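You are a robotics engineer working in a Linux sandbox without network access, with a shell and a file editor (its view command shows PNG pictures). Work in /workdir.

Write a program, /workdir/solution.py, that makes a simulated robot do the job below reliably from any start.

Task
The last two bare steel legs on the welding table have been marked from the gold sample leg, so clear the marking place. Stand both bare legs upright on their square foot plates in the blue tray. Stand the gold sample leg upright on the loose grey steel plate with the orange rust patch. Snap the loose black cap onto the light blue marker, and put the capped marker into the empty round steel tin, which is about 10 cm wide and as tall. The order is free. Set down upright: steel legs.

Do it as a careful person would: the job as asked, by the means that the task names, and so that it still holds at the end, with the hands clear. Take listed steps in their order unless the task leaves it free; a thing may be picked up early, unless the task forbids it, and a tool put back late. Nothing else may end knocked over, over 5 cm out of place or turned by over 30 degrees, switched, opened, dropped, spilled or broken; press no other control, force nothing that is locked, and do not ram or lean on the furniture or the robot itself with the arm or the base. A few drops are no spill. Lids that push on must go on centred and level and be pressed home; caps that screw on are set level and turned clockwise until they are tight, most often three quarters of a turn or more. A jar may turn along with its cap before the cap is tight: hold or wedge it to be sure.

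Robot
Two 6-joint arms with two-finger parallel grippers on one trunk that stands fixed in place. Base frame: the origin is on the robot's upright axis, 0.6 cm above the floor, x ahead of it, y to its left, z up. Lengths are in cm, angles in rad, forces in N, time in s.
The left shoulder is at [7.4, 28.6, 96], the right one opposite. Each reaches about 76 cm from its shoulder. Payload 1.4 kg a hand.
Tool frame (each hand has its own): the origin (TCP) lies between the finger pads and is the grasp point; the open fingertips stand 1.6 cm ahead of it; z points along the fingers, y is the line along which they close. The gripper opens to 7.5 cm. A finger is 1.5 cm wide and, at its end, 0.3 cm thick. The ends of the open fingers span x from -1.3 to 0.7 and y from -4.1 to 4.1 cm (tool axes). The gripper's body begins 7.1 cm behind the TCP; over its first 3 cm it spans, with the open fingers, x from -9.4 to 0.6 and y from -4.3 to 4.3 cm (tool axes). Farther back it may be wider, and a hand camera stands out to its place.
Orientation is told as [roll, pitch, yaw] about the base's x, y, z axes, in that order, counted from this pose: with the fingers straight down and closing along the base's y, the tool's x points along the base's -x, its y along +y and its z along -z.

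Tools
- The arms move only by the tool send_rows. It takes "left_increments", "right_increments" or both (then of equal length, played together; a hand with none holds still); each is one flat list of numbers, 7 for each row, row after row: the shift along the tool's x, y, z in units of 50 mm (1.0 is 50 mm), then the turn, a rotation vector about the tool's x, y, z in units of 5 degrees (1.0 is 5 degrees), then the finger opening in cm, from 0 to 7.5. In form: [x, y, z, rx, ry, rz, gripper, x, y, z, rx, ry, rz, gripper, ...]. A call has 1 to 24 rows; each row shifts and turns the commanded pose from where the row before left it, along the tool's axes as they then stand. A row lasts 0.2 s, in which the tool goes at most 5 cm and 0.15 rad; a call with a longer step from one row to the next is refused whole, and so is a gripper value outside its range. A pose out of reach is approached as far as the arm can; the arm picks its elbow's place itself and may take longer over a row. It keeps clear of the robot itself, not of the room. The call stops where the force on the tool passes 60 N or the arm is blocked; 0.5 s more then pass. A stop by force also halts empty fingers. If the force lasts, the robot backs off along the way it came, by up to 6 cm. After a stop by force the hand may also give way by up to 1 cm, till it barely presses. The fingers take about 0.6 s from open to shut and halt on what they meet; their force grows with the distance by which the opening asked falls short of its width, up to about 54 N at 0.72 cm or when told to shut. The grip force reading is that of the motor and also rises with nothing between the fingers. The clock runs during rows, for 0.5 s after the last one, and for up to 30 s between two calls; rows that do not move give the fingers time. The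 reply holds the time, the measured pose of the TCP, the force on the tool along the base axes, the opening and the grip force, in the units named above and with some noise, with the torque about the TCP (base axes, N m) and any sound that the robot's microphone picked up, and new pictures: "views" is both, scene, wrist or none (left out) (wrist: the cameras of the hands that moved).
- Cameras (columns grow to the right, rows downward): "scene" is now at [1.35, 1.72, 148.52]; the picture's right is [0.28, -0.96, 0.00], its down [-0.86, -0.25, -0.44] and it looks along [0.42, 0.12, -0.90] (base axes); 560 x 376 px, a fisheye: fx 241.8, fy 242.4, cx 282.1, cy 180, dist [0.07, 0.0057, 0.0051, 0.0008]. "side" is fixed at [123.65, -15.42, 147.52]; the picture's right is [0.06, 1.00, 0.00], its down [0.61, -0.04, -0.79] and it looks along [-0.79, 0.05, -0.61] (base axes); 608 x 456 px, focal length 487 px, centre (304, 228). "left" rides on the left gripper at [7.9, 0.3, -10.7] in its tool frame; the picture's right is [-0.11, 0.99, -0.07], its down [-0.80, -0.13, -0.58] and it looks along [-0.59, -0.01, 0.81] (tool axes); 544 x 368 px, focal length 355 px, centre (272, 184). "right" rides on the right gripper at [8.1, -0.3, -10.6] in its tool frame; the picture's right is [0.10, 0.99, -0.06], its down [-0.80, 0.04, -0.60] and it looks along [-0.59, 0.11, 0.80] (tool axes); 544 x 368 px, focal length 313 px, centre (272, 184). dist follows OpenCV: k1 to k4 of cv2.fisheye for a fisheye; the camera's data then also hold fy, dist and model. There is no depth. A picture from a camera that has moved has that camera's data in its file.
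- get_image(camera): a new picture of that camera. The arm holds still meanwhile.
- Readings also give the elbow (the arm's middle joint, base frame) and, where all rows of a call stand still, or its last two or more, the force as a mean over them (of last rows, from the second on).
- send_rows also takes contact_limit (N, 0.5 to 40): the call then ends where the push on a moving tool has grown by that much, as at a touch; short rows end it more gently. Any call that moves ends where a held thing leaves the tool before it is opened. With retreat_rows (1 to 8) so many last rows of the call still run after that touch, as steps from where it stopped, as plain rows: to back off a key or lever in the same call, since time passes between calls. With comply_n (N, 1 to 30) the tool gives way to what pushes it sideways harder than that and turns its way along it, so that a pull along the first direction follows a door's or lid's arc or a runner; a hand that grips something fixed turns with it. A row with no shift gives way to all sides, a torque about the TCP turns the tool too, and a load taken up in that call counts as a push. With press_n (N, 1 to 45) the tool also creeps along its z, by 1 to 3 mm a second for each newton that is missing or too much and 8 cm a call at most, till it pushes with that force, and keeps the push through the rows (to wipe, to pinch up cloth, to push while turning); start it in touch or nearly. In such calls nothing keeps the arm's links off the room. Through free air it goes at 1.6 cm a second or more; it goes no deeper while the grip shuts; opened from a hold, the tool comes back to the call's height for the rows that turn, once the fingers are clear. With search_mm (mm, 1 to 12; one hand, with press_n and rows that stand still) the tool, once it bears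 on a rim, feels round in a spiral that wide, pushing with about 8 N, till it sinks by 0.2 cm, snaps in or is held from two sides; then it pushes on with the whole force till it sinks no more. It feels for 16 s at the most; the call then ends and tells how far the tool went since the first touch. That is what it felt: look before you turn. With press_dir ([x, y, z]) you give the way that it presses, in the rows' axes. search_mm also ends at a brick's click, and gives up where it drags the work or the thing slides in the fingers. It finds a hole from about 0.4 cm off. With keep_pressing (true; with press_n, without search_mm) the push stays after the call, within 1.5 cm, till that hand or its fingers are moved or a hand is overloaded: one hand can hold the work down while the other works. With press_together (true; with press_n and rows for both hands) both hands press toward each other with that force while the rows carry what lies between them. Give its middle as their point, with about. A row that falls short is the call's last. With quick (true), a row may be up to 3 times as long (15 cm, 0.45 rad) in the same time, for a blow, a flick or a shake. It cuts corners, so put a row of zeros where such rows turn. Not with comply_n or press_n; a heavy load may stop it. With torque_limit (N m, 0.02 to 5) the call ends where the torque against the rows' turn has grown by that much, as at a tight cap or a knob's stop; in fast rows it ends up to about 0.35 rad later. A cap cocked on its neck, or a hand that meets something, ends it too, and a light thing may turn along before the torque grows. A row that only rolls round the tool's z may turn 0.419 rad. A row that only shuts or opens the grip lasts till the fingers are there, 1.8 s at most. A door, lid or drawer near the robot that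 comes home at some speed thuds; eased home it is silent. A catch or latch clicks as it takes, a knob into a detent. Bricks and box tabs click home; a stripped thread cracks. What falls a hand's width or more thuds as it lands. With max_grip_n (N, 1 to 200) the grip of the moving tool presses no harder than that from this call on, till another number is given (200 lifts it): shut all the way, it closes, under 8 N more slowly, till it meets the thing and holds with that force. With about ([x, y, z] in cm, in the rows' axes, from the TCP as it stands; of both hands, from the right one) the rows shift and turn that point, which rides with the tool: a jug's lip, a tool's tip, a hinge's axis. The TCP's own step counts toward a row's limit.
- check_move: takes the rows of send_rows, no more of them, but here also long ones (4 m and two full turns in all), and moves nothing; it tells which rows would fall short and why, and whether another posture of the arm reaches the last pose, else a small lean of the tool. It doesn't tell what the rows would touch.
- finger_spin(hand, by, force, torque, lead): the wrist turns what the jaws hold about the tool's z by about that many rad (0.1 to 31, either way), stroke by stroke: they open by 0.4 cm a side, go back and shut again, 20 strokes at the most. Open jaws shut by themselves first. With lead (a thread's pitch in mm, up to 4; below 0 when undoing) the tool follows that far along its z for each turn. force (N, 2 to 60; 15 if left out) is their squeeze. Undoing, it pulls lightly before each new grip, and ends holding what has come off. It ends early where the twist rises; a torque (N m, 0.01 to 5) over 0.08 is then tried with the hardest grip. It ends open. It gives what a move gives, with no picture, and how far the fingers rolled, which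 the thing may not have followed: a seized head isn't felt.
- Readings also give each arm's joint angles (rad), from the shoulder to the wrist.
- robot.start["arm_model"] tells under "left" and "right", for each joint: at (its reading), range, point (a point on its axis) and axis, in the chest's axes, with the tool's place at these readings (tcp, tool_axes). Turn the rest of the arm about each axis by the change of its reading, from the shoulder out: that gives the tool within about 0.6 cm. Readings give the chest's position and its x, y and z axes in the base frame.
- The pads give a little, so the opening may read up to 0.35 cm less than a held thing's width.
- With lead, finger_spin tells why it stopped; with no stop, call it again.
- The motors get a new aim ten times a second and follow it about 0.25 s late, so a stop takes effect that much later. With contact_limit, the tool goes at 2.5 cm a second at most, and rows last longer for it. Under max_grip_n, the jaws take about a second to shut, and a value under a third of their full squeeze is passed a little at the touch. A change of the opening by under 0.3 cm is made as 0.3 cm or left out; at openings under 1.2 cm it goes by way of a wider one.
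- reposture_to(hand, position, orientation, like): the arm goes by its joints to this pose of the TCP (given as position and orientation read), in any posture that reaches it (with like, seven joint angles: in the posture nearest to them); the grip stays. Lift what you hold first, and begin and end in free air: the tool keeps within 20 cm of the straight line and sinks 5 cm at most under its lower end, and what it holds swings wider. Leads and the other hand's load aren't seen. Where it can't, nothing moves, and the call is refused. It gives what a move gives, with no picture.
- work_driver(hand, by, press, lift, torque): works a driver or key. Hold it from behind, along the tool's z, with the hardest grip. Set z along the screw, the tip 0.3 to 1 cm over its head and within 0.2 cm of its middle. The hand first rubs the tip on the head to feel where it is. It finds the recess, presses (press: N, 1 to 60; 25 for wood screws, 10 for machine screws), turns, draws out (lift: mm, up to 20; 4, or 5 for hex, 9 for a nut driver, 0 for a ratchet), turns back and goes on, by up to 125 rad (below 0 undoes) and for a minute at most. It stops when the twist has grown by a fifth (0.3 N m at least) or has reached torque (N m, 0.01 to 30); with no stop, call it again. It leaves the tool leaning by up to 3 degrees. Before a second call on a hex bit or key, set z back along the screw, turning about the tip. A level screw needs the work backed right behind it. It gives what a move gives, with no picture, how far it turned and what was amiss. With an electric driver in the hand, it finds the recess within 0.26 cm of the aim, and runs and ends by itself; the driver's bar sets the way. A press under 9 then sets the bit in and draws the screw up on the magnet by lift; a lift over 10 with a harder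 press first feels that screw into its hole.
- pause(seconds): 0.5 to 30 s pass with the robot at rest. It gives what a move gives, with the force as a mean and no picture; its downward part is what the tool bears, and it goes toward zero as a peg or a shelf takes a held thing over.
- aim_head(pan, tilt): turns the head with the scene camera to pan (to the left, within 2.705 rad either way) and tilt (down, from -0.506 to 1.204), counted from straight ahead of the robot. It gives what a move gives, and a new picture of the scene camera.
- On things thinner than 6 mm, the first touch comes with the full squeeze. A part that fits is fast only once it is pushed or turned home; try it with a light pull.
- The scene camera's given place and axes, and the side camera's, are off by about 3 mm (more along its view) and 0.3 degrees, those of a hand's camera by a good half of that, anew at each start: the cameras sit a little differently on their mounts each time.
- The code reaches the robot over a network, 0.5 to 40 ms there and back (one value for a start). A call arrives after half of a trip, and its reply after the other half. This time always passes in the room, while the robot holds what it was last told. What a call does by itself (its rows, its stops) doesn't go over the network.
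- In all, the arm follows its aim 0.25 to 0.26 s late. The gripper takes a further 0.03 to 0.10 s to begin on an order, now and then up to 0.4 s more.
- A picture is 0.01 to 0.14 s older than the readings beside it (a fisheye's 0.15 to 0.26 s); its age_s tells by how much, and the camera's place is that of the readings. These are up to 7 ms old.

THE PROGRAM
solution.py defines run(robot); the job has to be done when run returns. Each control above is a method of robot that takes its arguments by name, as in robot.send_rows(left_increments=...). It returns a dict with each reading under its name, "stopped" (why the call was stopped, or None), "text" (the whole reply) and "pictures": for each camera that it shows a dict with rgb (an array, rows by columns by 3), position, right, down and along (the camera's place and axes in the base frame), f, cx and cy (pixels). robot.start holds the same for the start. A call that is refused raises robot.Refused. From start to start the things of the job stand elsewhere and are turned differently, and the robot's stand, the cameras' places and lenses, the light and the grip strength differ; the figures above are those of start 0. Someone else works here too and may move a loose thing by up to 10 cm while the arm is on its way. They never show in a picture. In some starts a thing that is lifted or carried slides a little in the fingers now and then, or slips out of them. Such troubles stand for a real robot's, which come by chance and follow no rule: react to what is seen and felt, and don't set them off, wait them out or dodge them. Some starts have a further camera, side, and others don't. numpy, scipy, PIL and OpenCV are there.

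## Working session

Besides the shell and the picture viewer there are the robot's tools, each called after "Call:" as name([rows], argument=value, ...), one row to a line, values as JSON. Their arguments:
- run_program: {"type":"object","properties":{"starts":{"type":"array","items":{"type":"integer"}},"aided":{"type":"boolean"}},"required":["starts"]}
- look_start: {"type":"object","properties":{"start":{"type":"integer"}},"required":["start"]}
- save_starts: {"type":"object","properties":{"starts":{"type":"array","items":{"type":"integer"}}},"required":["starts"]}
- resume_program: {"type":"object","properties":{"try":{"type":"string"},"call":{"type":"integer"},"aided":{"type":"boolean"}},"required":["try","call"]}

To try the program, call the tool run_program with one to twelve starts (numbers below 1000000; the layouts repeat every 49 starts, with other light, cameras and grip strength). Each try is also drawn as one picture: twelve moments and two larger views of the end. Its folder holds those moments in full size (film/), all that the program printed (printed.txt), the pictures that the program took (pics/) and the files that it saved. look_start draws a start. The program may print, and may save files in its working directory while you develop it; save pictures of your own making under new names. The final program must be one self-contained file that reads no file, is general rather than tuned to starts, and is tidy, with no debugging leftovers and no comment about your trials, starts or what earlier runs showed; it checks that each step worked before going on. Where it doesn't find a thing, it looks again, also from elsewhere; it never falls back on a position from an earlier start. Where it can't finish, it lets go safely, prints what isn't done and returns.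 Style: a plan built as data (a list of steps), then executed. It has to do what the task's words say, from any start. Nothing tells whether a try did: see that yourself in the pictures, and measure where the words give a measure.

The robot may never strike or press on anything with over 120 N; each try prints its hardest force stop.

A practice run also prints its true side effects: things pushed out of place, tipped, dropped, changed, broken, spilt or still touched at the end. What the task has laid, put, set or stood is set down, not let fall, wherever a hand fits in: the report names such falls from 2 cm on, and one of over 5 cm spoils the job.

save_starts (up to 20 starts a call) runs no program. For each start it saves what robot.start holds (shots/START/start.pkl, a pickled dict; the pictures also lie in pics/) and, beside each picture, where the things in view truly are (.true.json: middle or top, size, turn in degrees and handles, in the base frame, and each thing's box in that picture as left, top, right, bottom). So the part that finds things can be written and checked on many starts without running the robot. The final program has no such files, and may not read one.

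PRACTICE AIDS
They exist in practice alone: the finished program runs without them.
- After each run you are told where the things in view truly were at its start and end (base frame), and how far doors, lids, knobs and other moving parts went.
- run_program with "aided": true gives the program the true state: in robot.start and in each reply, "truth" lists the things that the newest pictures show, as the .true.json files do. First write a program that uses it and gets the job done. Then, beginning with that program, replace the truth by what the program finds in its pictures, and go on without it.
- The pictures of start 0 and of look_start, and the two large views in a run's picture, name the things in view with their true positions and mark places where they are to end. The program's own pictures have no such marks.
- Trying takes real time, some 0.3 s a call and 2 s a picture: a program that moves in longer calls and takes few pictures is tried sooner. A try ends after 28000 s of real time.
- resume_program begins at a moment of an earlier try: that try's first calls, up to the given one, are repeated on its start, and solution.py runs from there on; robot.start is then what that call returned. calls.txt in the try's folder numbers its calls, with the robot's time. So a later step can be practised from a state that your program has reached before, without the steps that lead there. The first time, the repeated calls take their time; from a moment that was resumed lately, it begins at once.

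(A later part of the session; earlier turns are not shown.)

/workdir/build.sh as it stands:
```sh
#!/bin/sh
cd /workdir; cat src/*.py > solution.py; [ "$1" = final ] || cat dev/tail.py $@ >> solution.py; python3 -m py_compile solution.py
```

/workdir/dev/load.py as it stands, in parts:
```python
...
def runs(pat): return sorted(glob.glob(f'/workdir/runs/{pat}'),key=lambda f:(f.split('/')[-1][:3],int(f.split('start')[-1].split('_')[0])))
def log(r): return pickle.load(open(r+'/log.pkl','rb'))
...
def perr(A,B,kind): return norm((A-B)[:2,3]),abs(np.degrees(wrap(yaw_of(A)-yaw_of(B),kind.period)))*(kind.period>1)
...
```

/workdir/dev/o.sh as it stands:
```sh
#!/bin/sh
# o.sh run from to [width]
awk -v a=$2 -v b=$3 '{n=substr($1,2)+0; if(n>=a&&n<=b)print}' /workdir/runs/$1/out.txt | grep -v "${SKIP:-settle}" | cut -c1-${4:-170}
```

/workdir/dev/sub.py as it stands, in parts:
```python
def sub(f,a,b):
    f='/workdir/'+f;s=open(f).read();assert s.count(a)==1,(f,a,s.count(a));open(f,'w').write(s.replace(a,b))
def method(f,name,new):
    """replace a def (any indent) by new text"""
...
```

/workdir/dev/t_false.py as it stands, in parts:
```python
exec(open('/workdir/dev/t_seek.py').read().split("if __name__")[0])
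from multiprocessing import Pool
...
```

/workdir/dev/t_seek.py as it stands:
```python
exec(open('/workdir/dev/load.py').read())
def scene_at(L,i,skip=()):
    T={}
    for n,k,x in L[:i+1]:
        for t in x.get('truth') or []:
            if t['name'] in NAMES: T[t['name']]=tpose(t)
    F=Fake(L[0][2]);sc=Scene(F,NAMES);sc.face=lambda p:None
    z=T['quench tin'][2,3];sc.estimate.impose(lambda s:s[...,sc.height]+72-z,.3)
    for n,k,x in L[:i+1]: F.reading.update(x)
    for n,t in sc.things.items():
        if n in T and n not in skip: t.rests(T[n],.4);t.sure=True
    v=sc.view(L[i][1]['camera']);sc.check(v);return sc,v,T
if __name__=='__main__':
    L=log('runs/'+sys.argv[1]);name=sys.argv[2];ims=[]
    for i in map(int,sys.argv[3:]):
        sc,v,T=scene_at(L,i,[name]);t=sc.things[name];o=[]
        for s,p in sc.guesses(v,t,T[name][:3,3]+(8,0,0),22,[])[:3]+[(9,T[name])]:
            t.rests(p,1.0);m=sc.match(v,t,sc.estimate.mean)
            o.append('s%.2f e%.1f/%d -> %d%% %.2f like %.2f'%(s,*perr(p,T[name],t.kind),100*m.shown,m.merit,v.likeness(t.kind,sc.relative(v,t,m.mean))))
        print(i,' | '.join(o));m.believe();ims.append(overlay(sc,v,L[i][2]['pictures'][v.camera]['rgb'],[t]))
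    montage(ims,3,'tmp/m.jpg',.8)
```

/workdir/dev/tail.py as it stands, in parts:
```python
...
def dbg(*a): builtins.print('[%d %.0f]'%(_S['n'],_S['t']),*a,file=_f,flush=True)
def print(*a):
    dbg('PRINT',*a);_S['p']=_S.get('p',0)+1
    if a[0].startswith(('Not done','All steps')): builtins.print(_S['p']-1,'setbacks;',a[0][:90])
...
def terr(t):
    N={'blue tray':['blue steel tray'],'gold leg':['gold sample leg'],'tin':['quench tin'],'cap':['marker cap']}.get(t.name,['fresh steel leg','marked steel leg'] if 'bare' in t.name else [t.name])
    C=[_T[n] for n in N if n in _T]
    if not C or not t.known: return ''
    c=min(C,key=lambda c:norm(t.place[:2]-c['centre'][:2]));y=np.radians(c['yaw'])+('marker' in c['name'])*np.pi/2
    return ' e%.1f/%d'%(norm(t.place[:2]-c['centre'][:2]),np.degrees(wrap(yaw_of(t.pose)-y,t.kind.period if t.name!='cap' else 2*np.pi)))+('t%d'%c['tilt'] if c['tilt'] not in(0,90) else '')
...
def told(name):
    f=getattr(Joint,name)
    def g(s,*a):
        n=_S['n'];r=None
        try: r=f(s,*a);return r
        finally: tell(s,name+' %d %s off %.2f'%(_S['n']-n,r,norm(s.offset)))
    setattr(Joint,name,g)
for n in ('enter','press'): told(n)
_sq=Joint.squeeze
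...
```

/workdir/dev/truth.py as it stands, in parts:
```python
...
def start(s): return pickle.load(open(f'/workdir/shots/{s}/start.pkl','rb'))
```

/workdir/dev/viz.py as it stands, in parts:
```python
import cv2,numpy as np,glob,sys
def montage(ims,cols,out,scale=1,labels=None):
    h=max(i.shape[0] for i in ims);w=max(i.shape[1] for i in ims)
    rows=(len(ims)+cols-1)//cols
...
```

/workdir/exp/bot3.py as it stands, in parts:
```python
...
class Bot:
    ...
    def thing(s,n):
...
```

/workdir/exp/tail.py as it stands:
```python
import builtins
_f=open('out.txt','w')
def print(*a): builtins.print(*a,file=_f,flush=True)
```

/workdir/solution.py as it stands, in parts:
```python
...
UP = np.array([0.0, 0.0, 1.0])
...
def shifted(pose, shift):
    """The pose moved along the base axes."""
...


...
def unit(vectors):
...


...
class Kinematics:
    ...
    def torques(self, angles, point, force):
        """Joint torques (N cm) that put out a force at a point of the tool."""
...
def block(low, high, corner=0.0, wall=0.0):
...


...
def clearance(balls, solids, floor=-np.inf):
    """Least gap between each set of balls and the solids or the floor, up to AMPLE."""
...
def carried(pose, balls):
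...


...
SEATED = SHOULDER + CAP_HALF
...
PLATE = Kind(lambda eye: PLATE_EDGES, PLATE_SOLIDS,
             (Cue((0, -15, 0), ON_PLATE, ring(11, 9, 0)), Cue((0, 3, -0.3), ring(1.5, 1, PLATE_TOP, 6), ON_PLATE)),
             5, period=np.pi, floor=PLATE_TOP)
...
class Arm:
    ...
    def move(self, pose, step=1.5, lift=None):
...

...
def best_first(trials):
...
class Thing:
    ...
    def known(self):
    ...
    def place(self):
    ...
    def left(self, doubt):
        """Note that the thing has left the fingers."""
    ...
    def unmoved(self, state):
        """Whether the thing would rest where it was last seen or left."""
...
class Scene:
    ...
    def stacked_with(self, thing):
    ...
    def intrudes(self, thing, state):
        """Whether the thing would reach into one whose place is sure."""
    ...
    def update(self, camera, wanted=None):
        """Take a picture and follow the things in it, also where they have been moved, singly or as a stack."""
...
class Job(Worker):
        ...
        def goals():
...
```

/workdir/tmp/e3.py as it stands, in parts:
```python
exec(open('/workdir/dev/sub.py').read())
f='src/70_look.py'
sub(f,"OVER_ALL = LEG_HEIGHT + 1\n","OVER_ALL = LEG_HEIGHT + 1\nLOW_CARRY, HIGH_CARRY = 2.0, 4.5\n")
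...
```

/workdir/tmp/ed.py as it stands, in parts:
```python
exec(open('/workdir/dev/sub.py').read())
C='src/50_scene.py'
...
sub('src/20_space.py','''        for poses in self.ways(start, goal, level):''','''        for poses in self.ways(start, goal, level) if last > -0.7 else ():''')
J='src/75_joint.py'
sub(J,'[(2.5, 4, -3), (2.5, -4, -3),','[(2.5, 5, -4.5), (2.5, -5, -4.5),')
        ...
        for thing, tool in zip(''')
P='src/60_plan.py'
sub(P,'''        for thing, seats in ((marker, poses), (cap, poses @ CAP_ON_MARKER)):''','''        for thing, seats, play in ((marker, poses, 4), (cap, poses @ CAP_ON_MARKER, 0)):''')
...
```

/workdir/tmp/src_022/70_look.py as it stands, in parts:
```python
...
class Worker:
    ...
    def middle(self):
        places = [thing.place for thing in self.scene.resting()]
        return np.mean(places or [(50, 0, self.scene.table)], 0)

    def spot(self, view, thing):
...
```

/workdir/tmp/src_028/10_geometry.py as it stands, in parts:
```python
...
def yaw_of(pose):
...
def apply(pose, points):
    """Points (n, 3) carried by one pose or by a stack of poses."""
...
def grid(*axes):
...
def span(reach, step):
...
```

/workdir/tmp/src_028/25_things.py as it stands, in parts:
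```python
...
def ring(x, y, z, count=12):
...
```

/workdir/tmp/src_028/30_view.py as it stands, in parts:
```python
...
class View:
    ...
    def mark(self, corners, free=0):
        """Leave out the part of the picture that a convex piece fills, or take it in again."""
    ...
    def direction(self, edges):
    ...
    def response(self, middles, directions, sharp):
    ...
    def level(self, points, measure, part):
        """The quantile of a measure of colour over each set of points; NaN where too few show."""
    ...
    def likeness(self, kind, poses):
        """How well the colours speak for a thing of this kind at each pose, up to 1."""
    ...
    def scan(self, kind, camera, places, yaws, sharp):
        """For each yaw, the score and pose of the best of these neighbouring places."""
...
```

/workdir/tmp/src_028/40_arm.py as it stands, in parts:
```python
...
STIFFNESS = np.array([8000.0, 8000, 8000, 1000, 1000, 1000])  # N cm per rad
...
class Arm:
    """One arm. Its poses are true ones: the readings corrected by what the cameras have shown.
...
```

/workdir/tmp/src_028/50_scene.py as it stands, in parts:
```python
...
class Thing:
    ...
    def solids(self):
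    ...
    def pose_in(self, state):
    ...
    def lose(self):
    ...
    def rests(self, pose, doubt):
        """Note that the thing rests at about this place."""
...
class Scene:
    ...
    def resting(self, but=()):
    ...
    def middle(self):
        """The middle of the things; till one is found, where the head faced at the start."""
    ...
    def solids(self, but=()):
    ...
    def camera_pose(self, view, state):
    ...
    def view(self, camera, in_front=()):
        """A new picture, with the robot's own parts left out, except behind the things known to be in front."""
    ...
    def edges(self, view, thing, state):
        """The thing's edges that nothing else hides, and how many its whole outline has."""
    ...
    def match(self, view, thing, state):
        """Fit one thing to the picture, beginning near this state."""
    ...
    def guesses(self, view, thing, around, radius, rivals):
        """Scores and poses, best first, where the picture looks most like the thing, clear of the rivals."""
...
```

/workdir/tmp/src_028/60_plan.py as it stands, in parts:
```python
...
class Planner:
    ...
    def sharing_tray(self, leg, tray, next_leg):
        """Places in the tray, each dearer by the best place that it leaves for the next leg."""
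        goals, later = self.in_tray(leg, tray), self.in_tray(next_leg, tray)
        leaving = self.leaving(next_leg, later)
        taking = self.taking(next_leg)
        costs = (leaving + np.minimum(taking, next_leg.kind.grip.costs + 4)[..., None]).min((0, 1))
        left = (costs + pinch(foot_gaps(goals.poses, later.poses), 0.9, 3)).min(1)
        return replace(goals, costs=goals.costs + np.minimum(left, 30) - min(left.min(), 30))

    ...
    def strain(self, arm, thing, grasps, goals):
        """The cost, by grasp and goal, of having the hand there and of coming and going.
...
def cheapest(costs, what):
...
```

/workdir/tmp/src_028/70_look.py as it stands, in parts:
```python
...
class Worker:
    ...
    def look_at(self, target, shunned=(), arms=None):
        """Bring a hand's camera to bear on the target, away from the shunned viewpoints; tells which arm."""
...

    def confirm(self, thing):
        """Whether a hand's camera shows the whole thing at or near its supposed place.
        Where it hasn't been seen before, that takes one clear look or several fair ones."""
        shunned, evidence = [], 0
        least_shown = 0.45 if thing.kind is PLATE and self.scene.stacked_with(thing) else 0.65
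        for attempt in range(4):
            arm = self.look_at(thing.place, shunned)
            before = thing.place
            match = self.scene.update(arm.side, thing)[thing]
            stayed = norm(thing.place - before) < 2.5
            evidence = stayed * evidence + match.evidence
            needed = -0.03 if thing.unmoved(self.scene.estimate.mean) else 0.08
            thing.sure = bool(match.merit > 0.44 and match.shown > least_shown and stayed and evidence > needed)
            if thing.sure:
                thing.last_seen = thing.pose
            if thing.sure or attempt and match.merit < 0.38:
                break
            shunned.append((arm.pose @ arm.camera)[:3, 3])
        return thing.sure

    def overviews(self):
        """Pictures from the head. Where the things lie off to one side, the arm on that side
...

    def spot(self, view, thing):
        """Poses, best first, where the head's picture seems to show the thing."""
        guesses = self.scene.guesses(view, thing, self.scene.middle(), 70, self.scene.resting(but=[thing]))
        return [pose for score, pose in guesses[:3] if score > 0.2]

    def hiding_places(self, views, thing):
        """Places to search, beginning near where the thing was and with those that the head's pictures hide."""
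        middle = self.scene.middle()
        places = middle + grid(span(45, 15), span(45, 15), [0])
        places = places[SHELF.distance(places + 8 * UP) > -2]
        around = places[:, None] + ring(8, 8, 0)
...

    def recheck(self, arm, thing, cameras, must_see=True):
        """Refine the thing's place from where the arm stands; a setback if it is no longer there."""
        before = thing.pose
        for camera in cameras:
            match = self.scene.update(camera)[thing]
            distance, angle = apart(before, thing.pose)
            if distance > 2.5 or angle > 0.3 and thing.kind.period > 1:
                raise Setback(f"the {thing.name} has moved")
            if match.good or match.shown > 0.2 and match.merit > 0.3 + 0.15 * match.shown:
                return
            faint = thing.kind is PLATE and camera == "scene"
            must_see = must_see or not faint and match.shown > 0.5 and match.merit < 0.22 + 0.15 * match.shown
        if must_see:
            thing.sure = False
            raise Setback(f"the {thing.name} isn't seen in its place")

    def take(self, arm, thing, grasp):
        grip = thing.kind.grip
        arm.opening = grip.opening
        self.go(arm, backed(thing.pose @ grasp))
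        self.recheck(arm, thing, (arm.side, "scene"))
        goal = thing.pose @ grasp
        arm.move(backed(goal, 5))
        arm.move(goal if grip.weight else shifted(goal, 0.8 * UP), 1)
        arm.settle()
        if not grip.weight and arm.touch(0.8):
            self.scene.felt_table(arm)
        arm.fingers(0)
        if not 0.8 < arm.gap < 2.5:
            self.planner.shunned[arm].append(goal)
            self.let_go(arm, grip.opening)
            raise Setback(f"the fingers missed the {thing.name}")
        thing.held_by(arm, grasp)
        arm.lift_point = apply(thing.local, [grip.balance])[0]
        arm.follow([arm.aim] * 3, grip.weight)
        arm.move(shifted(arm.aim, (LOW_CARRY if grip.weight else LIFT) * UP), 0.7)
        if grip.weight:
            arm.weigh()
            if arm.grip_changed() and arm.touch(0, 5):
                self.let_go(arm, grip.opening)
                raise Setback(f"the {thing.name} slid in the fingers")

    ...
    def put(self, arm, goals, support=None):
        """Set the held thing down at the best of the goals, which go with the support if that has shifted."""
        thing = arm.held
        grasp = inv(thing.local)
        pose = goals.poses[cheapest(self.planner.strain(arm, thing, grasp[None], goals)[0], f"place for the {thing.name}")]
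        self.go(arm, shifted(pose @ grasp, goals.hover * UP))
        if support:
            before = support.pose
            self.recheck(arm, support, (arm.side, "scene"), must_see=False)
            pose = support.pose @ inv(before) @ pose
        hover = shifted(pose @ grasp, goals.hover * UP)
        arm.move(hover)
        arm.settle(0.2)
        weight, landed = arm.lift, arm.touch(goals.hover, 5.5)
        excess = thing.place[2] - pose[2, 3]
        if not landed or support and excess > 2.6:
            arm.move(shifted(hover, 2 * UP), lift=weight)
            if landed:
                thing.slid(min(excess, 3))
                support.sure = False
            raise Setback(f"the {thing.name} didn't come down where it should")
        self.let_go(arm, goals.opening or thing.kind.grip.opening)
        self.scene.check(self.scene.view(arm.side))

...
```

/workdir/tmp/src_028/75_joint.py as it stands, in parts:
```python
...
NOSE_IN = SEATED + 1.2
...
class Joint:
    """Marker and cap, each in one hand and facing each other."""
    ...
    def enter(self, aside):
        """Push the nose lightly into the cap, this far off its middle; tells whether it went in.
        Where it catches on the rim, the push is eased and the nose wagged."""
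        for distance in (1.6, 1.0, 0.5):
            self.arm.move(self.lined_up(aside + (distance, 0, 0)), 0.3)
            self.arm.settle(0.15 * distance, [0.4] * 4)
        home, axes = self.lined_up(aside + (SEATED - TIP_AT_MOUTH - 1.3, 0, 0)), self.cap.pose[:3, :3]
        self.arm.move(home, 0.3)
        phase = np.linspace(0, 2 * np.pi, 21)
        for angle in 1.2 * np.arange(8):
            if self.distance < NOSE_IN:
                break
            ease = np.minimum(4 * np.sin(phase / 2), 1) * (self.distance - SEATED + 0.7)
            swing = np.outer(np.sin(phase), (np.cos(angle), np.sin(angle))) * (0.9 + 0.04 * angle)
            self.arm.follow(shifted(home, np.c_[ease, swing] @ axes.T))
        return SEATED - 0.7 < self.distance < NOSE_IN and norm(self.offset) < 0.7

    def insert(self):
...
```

```bash
cd /workdir && ./build.sh final && sh dev/o.sh 028_start332 270 345 150 | grep "TRUE\|squeeze\|PRINT\|HEARD" | cut -c1-140; echo; sh dev/o.sh 028_start336 48 60 260; sh dev/o.sh 028_start336 183 215 260; sh dev/o.sh 028_start342 240 252 260
```

```text
[287 760]     TRUE enter 8 True off 0.58 [ 5.48  0.58 -0.87] est-true [ 0.74 -0.32  0.86] 
[288 761]       squeeze 2.5 6.22 [-0.  1. -2.  3.  3.  1.] [ 1. -2.  1.  4.  2.  1.]
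[289 763]       squeeze 5.0 6.08 [-0.  1. -2.  1.  3.  4.] [ 3.  0. -1. 10.  6.  6.]
[290 764]       squeeze 7.5 5.99 [-0.  1. -3. -1.  2.  4.] [ 3.  0. -2. 14. 11.  2.]
[291 766]       squeeze 10.0 5.87 [-1.  1. -3. -4.  2.  5.] [ 3.  1. -2. 17. 14.  1.]
[292 768]       squeeze 12.5 5.80 [-1.  1. -3. -8.  2.  7.] [ 6.  3. -3. 20. 11.  4.]
[293 771]       squeeze 15.0 5.69 [  4.  -7.  16. -37.  -1.  15.] [ 8.  1. -1. 10. 16. -2.]
[294 775]       squeeze 17.5 -8.26 [ -43.   -8.  -58. -241. -184.    5.] [  42.   33.    6. -104.  295.   -0.]
[295 780]       squeeze 0 4.84 [ -1. -10. -11. -20. -13.   5.] [ 8. -6. 15.  3. 36. -0.]
[296 781]       squeeze -2 6.24 [  2. -11.  -5.  -2.  10.   3.] [  5. -11.  16.  19.   7.   4.]
[297 783]       squeeze 0 6.20 [ 3. -8. -5. -4.  5.  3.] [ 7. -9. 13. 27.  7.  8.]
[298 783]     TRUE press 10 None off 1.04 [ 5.18 -0.86 -1.15] est-true [ 1.   -0.24  0.84] 
[299 787] PRINT snap the cap onto the marker: the cap didn't snap on
[327 869]     TRUE enter 5 True off 0.02 [ 5.86 -0.14  0.15] est-true [ 0.48 -0.18  0.14] 
[328 871]       squeeze 2.5 6.38 [ -5.  -3.   8. -12.   2.  -5.] [  0. -10.   5.   2.   5.   5.]
[329 872]       squeeze 5.0 6.22 [ -6.  -2.   9. -17.  -2.   2.] [  3. -10.   2.  14.  14.  11.]
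[330 874]       squeeze 7.5 6.04 [ -6.  -2.   7. -17.  -3.   4.] [  3. -12.   1.  17.  25.  12.]
[331 876]       squeeze 10.0 5.94 [ -7.  -1.   6. -19.  -5.   5.] [  3. -12.   1.  19.  31.   7.]
[332 877]       squeeze 12.5 5.84 [ -8.   0.   4. -20.  -5.   5.] [ 5. -8. -3. 29. 32. 16.]
[333 881]       squeeze 15.0 5.74 [ -7.  -2.  11. -27.  -8.   4.] [ 5. -6. -1. 27. 38. 16.]
[334 885]       squeeze 17.5 5.63 [-10.   7.  -9.  -5.  -5.   2.] [ 8. -8.  2. 24. 38. 13.]
[335 889]       squeeze 20.0 5.49 [-11.  -4.  12. -29.  -1.  -4.] [ 9.  1.  1. 27. 41. 15.]
[336 893]       squeeze 22.5 5.26 [ -5.   6.  -6. -11. -18.  12.] [13. -1.  1. 19. 43. 25.]
[337 896] HEARD snap 25.0
[337 896]       squeeze 25.0 5.19 [-10.  -4.  11. -28.  -6.  -0.] [14.  5.  1. 21. 44. 27.]
[339 903]       squeeze 0 6.34 [-3. -3.  8.  1. -6. 13.] [17.  1. -8. 19. -8. 26.]
[340 905]       squeeze -2 6.44 [-3. -3.  8.  2. -5. 10.] [ 21.  -2.  -5.  17. -15.  24.]
[341 906]       squeeze 0 6.33 [-4. -5. 10. -3. -4.  9.] [ 18.   0.  -6.  18. -10.  29.]
[342 906]     TRUE press 14 None off 0.28 [ 5.53 -0.02  0.15] est-true [0.81 0.03 0.01] 

[48 164] check right z72.2 tray 58% 0.59/10 e0.2/0 | marker 100% 0.65/10 e0.1/0 | gold 68% 0.65/10 e0.3/0 | first 93% 0.31/-1!! e13.6/69 | tin 32% 0.53/3 e0.0/-1 | cap 100% 0.53/8 e0.2/0
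[48 164]     taper 1.3  e0.2/0
[50 170] check right z72.2 tray 77% 0.64/10 e0.3/0 | marker 52% 0.61/10 e0.2/0 | gold 22% 0.52/5 e0.3/0 | first 92% 0.46/10 e14.1/70
[50 170] > take right first bare leg 
[52 176] check right z72.2 tray 25% 0.59/10 e0.3/0 | gold 78% 0.60/10 e0.3/0 | first 32% 0.31/3!! e14.0/69
[53 176] check scene z72.2 tray 85% 0.55/10 e0.2/0 | marker 100% 0.68/10 e0.1/0 | first 63% 0.23/4!! e14.1/70 | second 100% 0.53/8 e0.1/0 | tin 100% 0.55/6 e0.1/-1 | cap 100% 0.60/5 e0.2/0 | plate 100% 0.57/9 e0.4/0
[53 176] PRINT stand the first bare leg in the tray: the first bare leg isn't seen in its place
[53 176] > stand first bare leg blue tray
[53 176] > locate blue tray
[55 180] check right z72.2 tray 78% 0.60/10 e0.2/0 | gold 38% 0.56/5 e0.3/0 | first 52% 0.25/1!! e14.1/70 | second 60% 0.41/2!! e0.1/0
[55 180] > locate first bare leg
[183 502] check right z72.2 tray 39% 0.52/3 e0.3/0 | marker 75% 0.55/5 e0.1/0 | first 57% 0.50/-3 e0.1/0 | tin 32% 0.51/3 e0.2/-2 | cap 100% 0.54/8 e0.2/1
[183 502]     taper 0.4  e0.2/1
[183 502] > take left marker 
[190 530] check left z72.2 tray 29% 0.43/10 e0.3/0 | marker 100% 0.61/-1 e0.1/0 | gold 13% 0.44/3 e0.2/0 | second 28% 0.56/3 e0.1/0 | cap 62% 0.51/9 e0.1/0
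[201 545]     left touch 0.8 -> True at [39.37 -4.52 74.13] htl [ 0.04  0.55 -0.  ] err [ 0.04 -0.05  0.11] lift 0.0 gap 3.98
[202 547]     left fingers 0 -> None at [39.4  -4.57 74.11] htl [ 0.04  0.55 -0.  ] err [ 0.05 -0.08  0.12] lift 0.0 gap 0.53
[204 551]     left fingers 4.0 -> None at [39.41 -4.47 74.09] htl [0.04 0.55 0.  ] err [0.06 0.02 0.1 ] lift 0.0 gap 4.01
[205 553] PRINT snap the cap onto the marker: the fingers missed the marker
[205 553] > cap_marker
[205 553] > locate marker
[207 556] check left z72.3 tray 53% 0.55/10 e0.3/0 | marker 100% 0.18/-4!! e9.6/-1 | gold 61% 0.52/5 e0.2/0 | first 79% 0.49/-2 e0.1/0 | second 26% 0.52/3 e0.1/0 | tin 27% 0.45/3 e0.1/-2 | cap 100% 0.60/4 e0.0/0 | plate 79% 0.65/9 e0.3/0
[207 556]   seek moved marker by [9.62 0.02] to [34.85 -5.02 72.99]
[207 556]   seek left z72.3 tray 53% 0.55/10 e0.3/0 | marker 77% 0.59/10 e0.1/0 | gold 61% 0.52/5 e0.2/0 | first 79% 0.49/-2 e0.1/0 | second 26% 0.52/3 e0.1/0 | tin 27% 0.45/3 e0.1/-2 | cap 100% 0.60/4 e0.1/0 | plate 79% 0.65/9 e0.3/0
[207 556]     taper 0.9  e0.1/0
[214 582] check right z72.3 tray 25% 0.43/3 e0.2/0 | marker 100% 0.62/10 e0.1/0 | first 54% 0.47/-3 e0.1/0 | second 9% 0.34/3!! e0.1/0 | tin 67% 0.63/2 e0.1/-2 | cap 100% 0.53/9 e0.1/1
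[214 582]     taper 1.3  e0.1/1
[214 582] > locate cap
[242 565] check right z71.0 tray 33% 0.44/3 e0.3/0 | gold 100% 0.65/9 e0.6/0
[242 565] > take right gold leg 
[244 573] check right z71.0 gold 25% 0.18/3!! e6.4/-5
[245 573] check scene z71.0 tray 92% 0.60/10 e0.6/0 | gold 59% 0.10/0!! e6.5/-4 | first 100% 0.54/-2 e0.6/0 | second 100% 0.58/-2 e0.4/0 | tin 100% 0.55/6 e0.2/2 | plate 100% 0.59/7 e0.3/0
[245 573] PRINT stand the gold leg on the rusty plate: the gold leg isn't seen in its place
[245 573] > stand gold leg rusty plate
[245 573] > locate rusty plate
[248 582] check right z71.0 plate 91% 0.64/9 e0.3/0
[248 582] > locate gold leg
[250 588] check right z71.0 tray 25% 0.51/3 e0.5/0 | gold 100% 0.15/-4!! e6.5/-4
[250 588]   seek moved gold leg by [5.91 0.1 ] to [ 83.42 -35.2   71.02]
[250 588]   seek right z71.0 tray 25% 0.51/3 e0.5/0 | gold 100% 0.60/10 e0.8/0
[252 593] check right z71.0 tray 43% 0.46/8 e0.6/0 | gold 100% 0.57/9 e0.8/0 | first 36% 0.49/-3 e0.5/0
[252 593] > take right gold leg 
```

```bash
cd /workdir && grep -h "TRUE enter" runs/02[3-8]*/out.txt | grep True | sed 's/.*TRUE enter //; s/  */ /g' | python3 -c "
import sys,re
R=[]
for l in sys.stdin:
    n=[float(x) for x in re.findall(r'-?\d+\.?\d*',l)]
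    R.append((n[1],round((n[3]**2+n[4]**2)**.5,2),round((n[6]**2+n[7]**2)**.5,2)))
print(len(R),sorted(R)[-14:])
"; sh dev/o.sh 028_start336 0 68 600 | grep "first\|> " | sed 's/check \(left\|right\|scene\) z[0-9.]* .*first/\1 first/; s/|.*//' | cut -c1-150; sh dev/o.sh 028_start332 245 326 170 | grep "marker\|cap\|fingers\|touch" | grep -v squeeze
```

```text
65 [(0.26, 0.15, 0.22), (0.26, 0.31, 0.28), (0.26, 0.4, 0.31), (0.27, 0.16, 0.27), (0.27, 0.33, 0.35), (0.27, 0.38, 0.36), (0.31, 0.27, 0.31), (0.32, 0.4, 0.39), (0.34, 0.4, 0.44), (0.38, 0.05, 0.14), (0.38, 0.47, 0.44), (0.48, 0.28, 0.39), (0.58, 1.05, 0.92), (0.6, 0.12, 0.76)]
[6 18] scene first 91% 0.30/1!! e13.4/37 
[6 18] > calibrate left
[9 40] > calibrate right
[16 63] > locate blue tray
[18 66] > locate marker
[20 72] > locate gold leg
[22 77] > locate second bare leg
[27 99] > locate tin
[30 107] > locate cap
[32 111] > locate rusty plate
[38 133] > locate first bare leg
[44 154] right first 93% 0.46/10 e13.6/69
[44 154] > stand first bare leg blue tray
[44 154] > locate blue tray
[46 159] right first 62% 0.27/3!! e13.6/69 
[46 159] > locate first bare leg
[48 164] right first 93% 0.31/-1!! e13.6/69 
[50 170] right first 92% 0.46/10 e14.1/70
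[50 170] > take right first bare leg 
[52 176] right first 32% 0.31/3!! e14.0/69
[53 176] scene first 63% 0.23/4!! e14.1/70 
[53 176] PRINT stand the first bare leg in the tray: the first bare leg isn't seen in its place
[53 176] > stand first bare leg blue tray
[53 176] > locate blue tray
[55 180] right first 52% 0.25/1!! e14.1/70 
[55 180] > locate first bare leg
[62 207] left first 71% 0.23/6!! e14.1/70 
[246 680] check right z72.2 tray 27% 0.45/3 e0.6/1 | gold 56% 0.60/3 e0.5/1 | first 20% 0.51/-3 e0.7/0 | second 27% 0.54/3 e0.8/0 | tin 55% 0.52/2 e0.4/2 | cap 100% 0.57/
[255 692]     right touch 0.8 -> True at [35.63  7.23 73.9 ] htl [-0.03  0.41  0.01] err [0.13 0.26 0.04] lift 0.0 gap 3.98
[256 694]     right fingers 0 -> None at [35.63  7.23 73.97] htl [-0.02  0.41  0.01] err [0.12 0.24 0.04] lift 0.0 gap 1.50
[267 731] check scene z72.2 marker 69% 0.56/9 e0.3/-45t68 | cap 56% 0.24/-4!! e1.0/3t67
[268 731] check right z72.2 marker 33% 0.38/3!! e0.4/-45t68 | cap 100% 0.41/-3!! e0.9/3t67
[270 737] check scene z72.3 marker 75% 0.54/6 e0.6/-45t67 | cap 56% 0.19/-4!! e0.9/4t67
[271 737] check right z72.3 marker 33% 0.44/3 e0.6/-44t67 | cap 100% 0.41/0!! e1.0/4t67
[273 742] check scene z72.3 marker 75% 0.55/8 e0.5/-45t66 | cap 56% 0.27/-4!! e1.0/4t67
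[274 742] check right z72.3 marker 100% 0.44/0 e0.5/-45t66 | cap 100% 0.43/-1 e1.0/5t67
[277 745] check scene z72.3 marker 75% 0.55/7 e0.6/-43t68 | cap 56% 0.16/-4!! e1.0/5t67
[278 745] check right z72.3 marker 100% 0.44/1 e0.6/-43t68 | cap 100% 0.45/2 e1.0/5t67
[299 787] PRINT snap the cap onto the marker: the cap didn't snap on
[299 787] > cap_marker
[310 844] check scene z72.3 marker 75% 0.56/8 e0.6/-44t69 | cap 50% 0.18/-4!! e1.0/11t65
[311 844] check right z72.3 marker 33% 0.35/3!! e0.5/-44t69 | cap 100% 0.40/-1!! e0.8/11t65
[313 849] check scene z72.3 marker 75% 0.52/6 e0.6/-44t69 | cap 56% 0.22/-1!! e0.8/11t65
[314 849] check right z72.3 marker 33% 0.36/3!! e0.6/-44t69 | cap 100% 0.37/4!! e0.7/11t65
[317 855] check scene z72.3 marker 75% 0.55/7 e0.6/-45t68 | cap 56% 0.35/-4!! e0.7/11t65
[318 855] check right z72.3 marker 100% 0.44/3 e0.6/-45t68 | cap 100% 0.38/5!! e0.6/11t65
[320 858] check scene z72.3 marker 77% 0.54/6 e0.6/-45t68 | cap 56% 0.38/-4!! e0.6/11t65
[321 858] check right z72.3 marker 83% 0.45/3 e0.5/-45t68 | cap 100% 0.41/5!! e0.5/11t65
```

```bash
cd /workdir && python3 dev/viz.py 3 0.95 runs/028_start336/v006_scene.jpg runs/028_start336/v044_right.jpg runs/028_start336/v050_right.jpg runs/028_start332/v277_scene.jpg runs/028_start332/v278_right.jpg runs/028_start332/v321_right.jpg; sh dev/o.sh 028_start336 55 80 600 | grep "first\|> " | sed 's/check \(left\|right\|scene\) z[0-9.]* .*first/\1 first/; s/|.*//' | cut -c1-150;  sh dev/o.sh 028_start336 6 6 600
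```

```text
[55 180] right first 52% 0.25/1!! e14.1/70 
[55 180] > locate first bare leg
[62 207] left first 71% 0.23/6!! e14.1/70 
[69 236] right first 75% 0.34/7!! e14.1/70
[76 262] right first 95% 0.47/3 e14.0/69
[78 267] right first 97% 0.34/1!! e14.0/69 
[6 18] check scene z71.3 tray 92% 0.56/10 e0.5/0 | marker 100% 0.65/10 e0.6/0 | gold 100% 0.57/10 e0.8/0 | first 91% 0.30/1!! e13.4/37 | second 100% 0.52/9 e1.5/-2 | tin 100% 0.50/5 e0.4/1 | cap 100% 0.56/5 | plate 100% 0.51/8 e0.4/0
[6 18] > calibrate left
```

View /workdir/tmp/m.jpg

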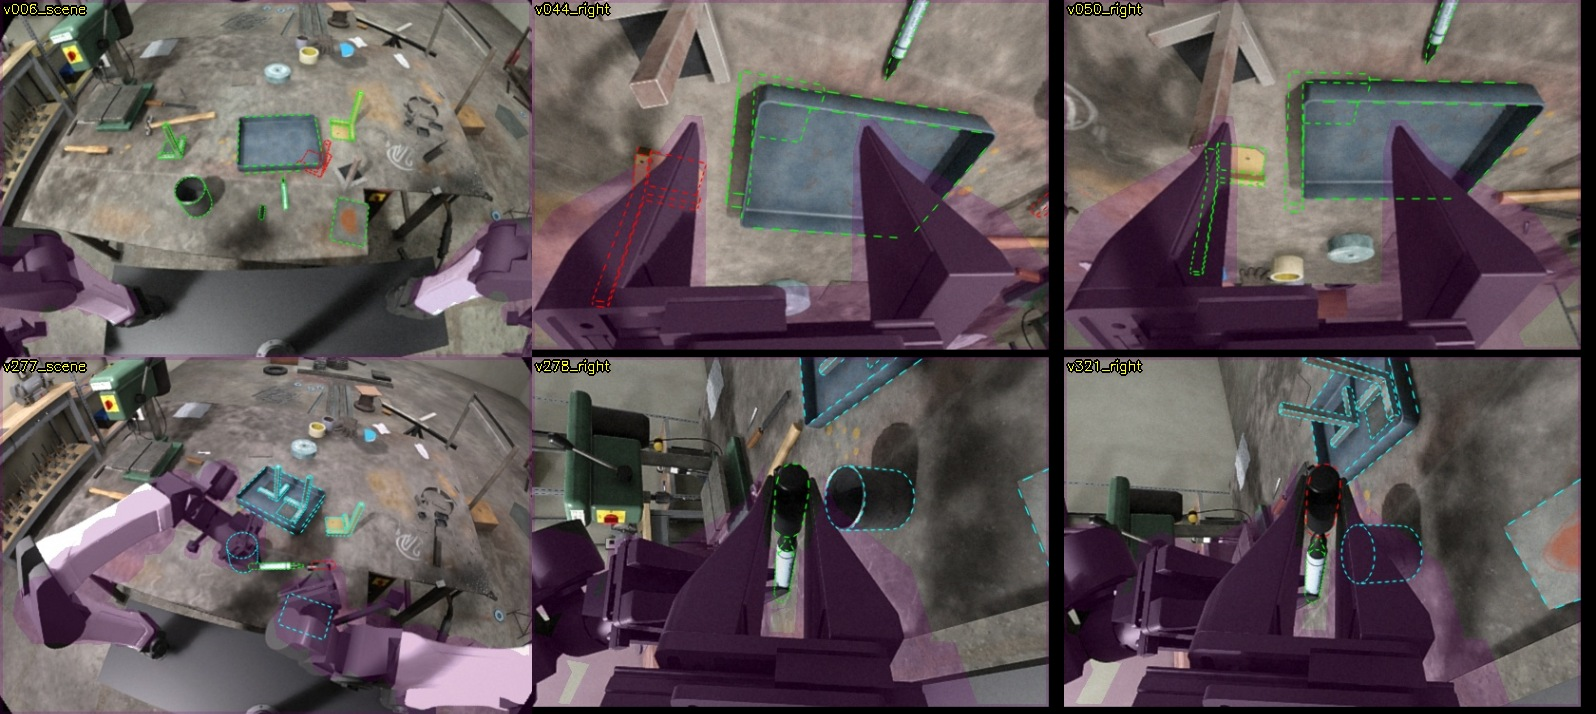

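```bash
cd /workdir && export OPENBLAS_NUM_THREADS=1 && cat > /tmp/t.py <<'E'
exec(open('/workdir/dev/t_seek.py').read().split("if __name__")[0])
L=log('runs/028_start336');name='fresh steel leg'
sc,v,T=scene_at(L,6,[name,'marked steel leg']);t=sc.things[name]
cam=sc.camera_pose(v,sc.estimate.mean)
for s,p in sc.guesses(v,t,sc.middle(),70,[sc.things[n] for n in ('blue steel tray','marker','gold sample leg')])[:6]+[(9,T[name])]:
    t.rests(p,1.0);m=sc.match(v,t,sc.estimate.mean)
    print('s%.2f e%.1f/%d -> %d%% %.2f like %.2f'%(s,*perr(p,T[name],t.kind),100*m.shown,m.merit,m.likeness))
p=t.pose_in(m.mean)
for sharp in (False,True): print(v.scan(t.kind,cam,p[:3,3]+grid(span(.6,.3),span(.6,.3),[0]),np.array([yaw_of(p)]),sharp)[0][0])
for c in t.kind.cues: print(v.likeness(replace(t.kind,cues=(c,)),inv(cam)@p))
print(v.level(apply(inv(cam)@p,t.kind.cues[0].plain),v.strangeness,.6))
E
python3 /tmp/t.py; sh dev/o.sh 028_start336 78 95 600 | grep "first\|> " | sed 's/check \(left\|right\|scene\) z[0-9.]* .*first/\1 first/; s/|.*//' | cut -c1-150; for d in runs/02[3-8]_start*; do grep -m2 "check scene" $d/out.txt | tail -1 | tr '|' '\n' | grep -c "e[0-2]\.[0-9]/" | tr '\n' ' '; done
```

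```text
s0.41 e13.9/53 -> 83% 0.31 like 0.26
s0.41 e67.7/68 -> 100% 0.51 like 0.85
s0.32 e37.0/22 -> 83% 0.22 like -0.07
s0.31 e0.7/5 -> 100% 0.46 like -0.07
s0.31 e29.6/174 -> 69% 0.29 like 0.78
s0.29 e56.2/154 -> 51% 0.31 like 0.60
s9.00 e0.0/0 -> 100% 0.46 like -0.11
0.2592895414447412
0.2970961335115135
-0.2093005385249853
0.211049422621727
0.44873685
[78 267] right first 97% 0.34/1!! e14.0/69 
[83 290] left first 88% 0.20/-1!! e30.2/-61 
[85 295] left first 91% 0.21/-2!! e30.2/-61 
[91 317] right first 100% 0.56/10 e0.2/0
[91 317] > take right first bare leg 
[93 326] right first 37% 0.50/3 e0.2/0
5 3 5 5 5 4 5 5 5 4 6 7 6 6 6 7 5 7 3 6 6 7 6 7 6 7 3 7 6 7 7 6 6 6 7 7 6 7 6 7 3 7 7 7 6 3 7 6 7 7 7 6 6 6 7 7 
```

```bash
cd /workdir && export OPENBLAS_NUM_THREADS=1 && cat > dev/t_spot.py <<'E'
exec(open('/workdir/dev/t_seek.py').read().split("if __name__")[0])
from multiprocessing import Pool
ORDER=['blue steel tray','marker','gold sample leg','fresh steel leg','quench tin','marker cap','rusty plate']
def one(r):
    L=log(r);out=[]
    i=[i for i,(n,k,x) in enumerate(L) if n=='get_image'][1]
    try: sc,v,T=scene_at(L,i,ORDER[1:]+['marked steel leg'])
    except Exception: return []
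    for name in ORDER[1:]:
        if name not in T: continue
        t=sc.things[name];true=[T[n] for n in ([name,'marked steel leg'] if 'fresh' in name else [name]) if n in T];G=[]
        for s,p in sc.guesses(v,t,sc.middle(),70,sc.resting())[:7]:
            t.rests(p,1.0);m=sc.match(v,t,sc.estimate.mean)
            e=min(perr(p,q,t.kind) for q in true);G.append((s,m.merit,m.shown,e[0]<3 and e[1]<25));t.lose()
        out.append((r[-12:],name,len(true),G))
        t.rests(T[name],.4)
        if len(true)>1: sc.things['marked steel leg'].rests(true[1],.4)
    return out
if __name__=='__main__':
    with Pool(2) as P: O=sum(P.map(one,runs('02[3-8]*'),1),[])
    pickle.dump(O,open('tmp/spot.pkl','wb'))
E
time timeout 570 python3 dev/t_spot.py; python3 - <<'E'
import pickle,numpy as np
O=pickle.load(open('/workdir/tmp/spot.pkl','rb'))
for w in (0,.5,1,2,4):
    bad={}
    for r,n,c,G in O:
        k=min(c,sum(g[3] for g in G));S=sorted(G,key=lambda g:-(g[0]+w*g[1]))
        if sum(g[3] for g in S[:k])<k: bad.setdefault(n,[]).append(r[-3:])
    print(w,sum(map(len,bad.values())),bad)
print(len(O),[(r[-3:],n[:5]) for r,n,c,G in O if sum(g[3] for g in G)<c])
for ok in (1,0):
    A=np.array([g[0]+g[1] for r,n,c,G in O for g in G if g[3]==ok]);print(ok,np.quantile(A,[0,.02,.05,.2,.5,.8,.95,1]).round(2))
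E
```

```text
0 23 {'fresh steel leg': ['t45', '216', '224', '241', 't45', '216', '256', '262', '266', '272', '273', '286', '256', '286', '296', '302', '305', '305', '335', '336', '338'], 'rusty plate': ['197'], 'quench tin': ['341']}
0.5 11 {'rusty plate': ['197', '256'], 'fresh steel leg': ['224', '241', 't45', '262', '272', '273', '286', '286', '336']}
1 3 {'fresh steel leg': ['224', '262'], 'rusty plate': ['256']}
2 2 {'fresh steel leg': ['262'], 'rusty plate': ['256']}
4 2 {'fresh steel leg': ['262'], 'rusty plate': ['256']}
336 [('rt3', 'fresh'), ('256', 'rusty'), ('261', 'fresh'), ('263', 'fresh'), ('272', 'marke'), ('272', 'gold '), ('272', 'rusty'), ('286', 'rusty'), ('288', 'rusty'), ('269', 'quenc'), ('272', 'marke'), ('272', 'gold '), ('272', 'fresh'), ('272', 'rusty'), ('286', 'rusty'), ('298', 'fresh'), ('305', 'rusty'), ('321', 'marke'), ('321', 'gold '), ('321', 'fresh'), ('321', 'rusty'), ('305', 'rusty'), ('321', 'marke'), ('321', 'gold '), ('321', 'fresh'), ('321', 'rusty'), ('332', 'fresh'), ('335', 'rusty'), ('340', 'fresh')]
1 [0.17 0.76 0.81 0.97 1.08 1.3  1.36 1.4 ]
0 [-0.16  0.13  0.19  0.29  0.42  0.62  0.81  1.02]
real	3m40.217s
user	7m9.068s
sys	0m2.213s
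```

```bash
cd /workdir && cat > /tmp/e.py <<'E'
exec(open('/workdir/dev/sub.py').read())
f='src/70_look.py'
method(f,'spot','''
    def spot(self, view, thing):
        """Poses, best first, where the head's picture seems to show a thing whose place isn't known."""
        scene, trials = self.scene, []
        for score, pose in scene.guesses(view, thing, scene.middle(), 70, scene.resting())[:7]:
            thing.rests(pose, 1.0)
            trials.append((score + 2 * scene.match(view, thing, scene.estimate.mean).merit, pose))
            thing.lose()
        return [pose for score, pose in best_first(trials)[:3] if score > 0.9]
''')
method(f,'confirm','''
    def confirm(self, thing):
        """Whether a hand's camera shows the whole thing at or near its supposed place.
        Where it hasn't been seen before, that takes room for it, and one clear look or several fair ones."""
        scene, shunned, evidence = self.scene, [], 0
        least_shown = 0.45 if thing.kind is PLATE and scene.stacked_with(thing) else 0.65
        for attempt in range(4):
            arm = self.look_at(thing.place, shunned)
            before = thing.place
            match = scene.update(arm.side, thing)[thing]
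            stayed, state = norm(thing.place - before) < 2.5, scene.estimate.mean
            evidence = stayed * evidence + match.evidence
            credible = evidence > -0.03 if thing.unmoved(state) else evidence > 0.08 and not scene.intrudes(thing, state)
            thing.sure = bool(match.merit > 0.44 and match.shown > least_shown and stayed and credible)
            if thing.sure:
                thing.last_seen = thing.pose
            if thing.sure or attempt and match.merit < 0.38:
                break
            shunned.append((arm.pose @ arm.camera)[:3, 3])
        return thing.sure
''')
f='src/75_joint.py'
sub(f,'''        return SEATED - 0.7 < self.distance < NOSE_IN and norm(self.offset) < 0.7
''','''        return SEATED - 0.7 < self.distance < NOSE_IN and (norm(self.offset) < 0.35 or self.cap_follows())

    def cap_follows(self):
        """Whether the cap goes along when the nose is led farther off its axis."""
        before, home = self.offset, self.arm.aim
        self.arm.move(shifted(home, 1.8 * self.cap.pose[:3, :3] @ unit(before)), 0.3)
        parted = norm(self.offset - before)
        self.arm.move(home, 0.3)
        return parted < 0.6 and norm(before) < 0.9
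''')
sub('dev/tail.py',"for n in ('enter','press'): told(n)","for n in ('enter','press','cap_follows'): told(n)")
E
python3 /tmp/e.py && ./build.sh final && python3 -m pyflakes solution.py 2>&1 | head; awk 'length>125' solution.py | wc -l;  awk 'length>120' solution.py | wc -l; wc solution.py
```

```text
python3.13: No module named pyflakes
3
11
  2164  12051 104850 solution.py
```

```bash
cd /workdir && cat > /tmp/e.py <<'E'
exec(open('/workdir/dev/sub.py').read())
f='src/60_plan.py'
sub(f,'''0.9, 3)).min(1)
        return replace(goals, costs=goals.costs + np.minimum(left, 30) - min(left.min(), 30))''','''0.9, 3)).min(1, initial=30)
        return replace(goals, costs=goals.costs + left - left.min(initial=30))''')
E
python3 /tmp/e.py; awk 'length>120 {print FILENAME":"FNR": "$0}' src/*.py; cat > dev/lint.py <<'E'
import ast,collections,re
src=open('/workdir/solution.py').read();T=ast.parse(src)
use=collections.Counter()
for n in ast.walk(T):
    if isinstance(n,ast.Name) and isinstance(n.ctx,ast.Load): use[n.id]+=1
    if isinstance(n,ast.Attribute) and isinstance(n.ctx,ast.Load): use[n.attr]+=1
for n in ast.walk(T):
    if isinstance(n,(ast.FunctionDef,ast.ClassDef)) and not use[n.name] and not n.name.startswith('__'): print('unused def',n.name)
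    if isinstance(n,ast.Attribute) and isinstance(n.ctx,ast.Store) and not use[n.attr]: print('unused attr',n.attr)
    if isinstance(n,ast.alias) and not use[n.asname or n.name]: print('unused import',n.name)
    if isinstance(n,ast.Name) and isinstance(n.ctx,ast.Store) and not use[n.id] and n.id!='_': print('unused name',n.id,n.lineno)
    if isinstance(n,ast.FunctionDef):
        L={m.id for m in ast.walk(n) if isinstance(m,ast.Name) and isinstance(m.ctx,ast.Load)}
        S={m.id for m in ast.walk(n) if isinstance(m,ast.Name) and isinstance(m.ctx,ast.Store)}|{a.arg for a in n.args.args}
        if S-L-{'_','self'}: print('unused local',n.name,S-L-{'_','self'})
print('blank runs',[src[:m.start()].count('\n') for m in re.finditer(r'\n\n\n\n',src)],'trailing',len(re.findall(r' \n',src)))
E
./build.sh final; python3 dev/lint.py
```

```text
src/25_things.py:48: TIN_SOLIDS = [block((-5, -5, 0), (5, 5, TIN_HEIGHT), TIN_RADIUS, 0.4), block((-5, -5, 0), (5, 5, TIN_FLOOR), TIN_RADIUS)]
src/25_things.py:119:     balls = np.vstack([post, grid(span(4, 2), [-4], [1], [1]), grid([-4], sheet, [1], [1]), grid(sheet, sheet, [0.2], [0.25])])
src/25_things.py:175:             (Cue((0, -4, 4), grid(span(12, 6), (-9, -3, 3, 9), [2]), ring(22, 19, 2)),), 11, period=np.pi, floor=TRAY_FLOOR)
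src/30_view.py:148:             scores = (self.response(edges.mean(1) + shifts[:, None], self.direction(edges), sharp).sum(-1) / max(len(edges), 1)
src/40_arm.py:113:         return self.kinematics.torques(angles + self.estimate.mean[self.offsets], self.lift_point, self.lift_way) / STIFFNESS
src/50_scene.py:229:                 view.mark(apply(to_camera @ thing.pose, grid((start, length), (-width, width), (-width, width))), free=1)
src/60_plan.py:69:         low, high = (clearance(carried(shifted(poses, z * UP), thing.kind.grip.balls), self.scene.solids(but=[thing, support]))
src/70_look.py:104:             credible = evidence > -0.03 if thing.unmoved(state) else evidence > 0.08 and not scene.intrudes(thing, state)
src/70_look.py:179:         places = sorted((thing.place for thing in self.scene.resting()), key=lambda place: norm(place - arm.kinematics.base))
src/70_look.py:266:         pose = goals.poses[cheapest(self.planner.strain(arm, thing, grasp[None], goals)[0], f"place for the {thing.name}")]
src/75_joint.py:88:         tilts = rocking * np.sin(phase)[:, None] * np.c_[0 * phase, np.cos(3 * phase + force), np.sin(3 * phase + force)]
unused def run
unused local recheck {'arm'}
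blank runs [] trailing 0
```

```bash
cd /workdir && cat > /tmp/e.py <<'E'
exec(open('/workdir/dev/sub.py').read())
f='src/25_things.py'
sub(f,'TIN_RADIUS, 0.4), block((-5','TIN_RADIUS, 0.4),\n              block((-5')
sub(f,'grid([-4], sheet, [1], [1]), grid(sheet','grid([-4], sheet, [1], [1]),\n                       grid(sheet')
sub(f,'ring(22, 19, 2)),), 11, period','ring(22, 19, 2)),),\n            11, period')
sub('src/30_view.py','''            scores = (self.response(edges.mean(1) + shifts[:, None], self.direction(edges), sharp).sum(-1) / max(len(edges), 1)
                      + 0.3 * self.likeness(kind, poses) - 0.2 * (np.nan_to_num(strange, nan=1).clip(0.7, 2) - 0.7))
''','''            responses = self.response(edges.mean(1) + shifts[:, None], self.direction(edges), sharp)
            scores = (responses.sum(-1) / max(len(edges), 1) + 0.3 * self.likeness(kind, poses)
                      - 0.2 * (np.nan_to_num(strange, nan=1).clip(0.7, 2) - 0.7))
''')
sub('src/40_arm.py','''        return self.kinematics.torques(angles + self.estimate.mean[self.offsets], self.lift_point, self.lift_way) / STIFFNESS
''','''        true_angles = angles + self.estimate.mean[self.offsets]
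        return self.kinematics.torques(true_angles, self.lift_point, self.lift_way) / STIFFNESS
''')
sub('src/50_scene.py','''                view.mark(apply(to_camera @ thing.pose, grid((start, length), (-width, width), (-width, width))), free=1)
''','''                corners = grid((start, length), (-width, width), (-width, width))
                view.mark(apply(to_camera @ thing.pose, corners), free=1)
''')
sub('src/60_plan.py','''        low, high = (clearance(carried(shifted(poses, z * UP), thing.kind.grip.balls), self.scene.solids(but=[thing, support]))
                     for z in (0, hover))
''','''        solids = self.scene.solids(but=[thing, support])
        low, high = (clearance(carried(shifted(poses, z * UP), thing.kind.grip.balls), solids) for z in (0, hover))
''')
f='src/70_look.py'
sub(f,'''            credible = evidence > -0.03 if thing.unmoved(state) else evidence > 0.08 and not scene.intrudes(thing, state)
''','''            if thing.unmoved(state):
                credible = evidence > -0.03
            else:
                credible = evidence > 0.08 and not scene.intrudes(thing, state)
''')
sub(f,'''        places = sorted((thing.place for thing in self.scene.resting()), key=lambda place: norm(place - arm.kinematics.base))
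''','''        places = [thing.place for thing in self.scene.resting()]
        places.sort(key=lambda place: norm(place - arm.kinematics.base))
''')
sub(f,'''        pose = goals.poses[cheapest(self.planner.strain(arm, thing, grasp[None], goals)[0], f"place for the {thing.name}")]
''','''        costs, = self.planner.strain(arm, thing, grasp[None], goals)
        pose = goals.poses[cheapest(costs, f"place for the {thing.name}")]
''')
sub(f,'''    def recheck(self, arm, thing, cameras, must_see=True):
        """Refine the thing's place from where the arm stands; a setback if it is no longer there."""
        before = thing.pose
        for camera in cameras:''','''    def recheck(self, arm, thing, must_see=True):
        """Refine the thing's place from where the arm stands; a setback if it is no longer there."""
        before = thing.pose
        for camera in (arm.side, "scene"):''')
sub(f,'self.recheck(arm, thing, (arm.side, "scene"))','self.recheck(arm, thing)')
sub(f,'self.recheck(arm, support, (arm.side, "scene"), must_see=False)','self.recheck(arm, support, must_see=False)')
sub('src/75_joint.py','''        tilts = rocking * np.sin(phase)[:, None] * np.c_[0 * phase, np.cos(3 * phase + force), np.sin(3 * phase + force)]
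''','''        bearing = 3 * phase + force
        tilts = rocking * np.sin(phase)[:, None] * np.c_[0 * phase, np.cos(bearing), np.sin(bearing)]
''')
sub('dev/tail.py',"for n in ('enter','press','cap_follows'): told(n)","""for n in ('enter','press'): told(n)
_cf=Joint.cap_follows
def cf(s):
    O=[s.offset]
    def mv(*a): Arm.move(s.arm,*a);O.append(s.offset)
    s.arm.move=mv
    try: r=_cf(s)
    finally: del s.arm.move
    dbg('    FOLLOWS',r,'%.2f'%norm(O[1]-O[0]),*O,'%.2f'%s.distance);return r
Joint.cap_follows=cf""")
open('/workdir/dev/x_follow.py','w').write('''
_ins=Joint.insert
def ins(s): _ins(s);s.cap_follows()
Joint.insert=ins
''')
E
python3 /tmp/e.py; ./build.sh final; python3 dev/lint.py; awk 'length>120' solution.py | wc -l; ./build.sh dev/x_follow.py; sed -i 's/grep "TRUE/grep "FOLLOWS\\|TRUE/' dev/c.sh
```

```text
unused def run
blank runs [] trailing 0
0
```

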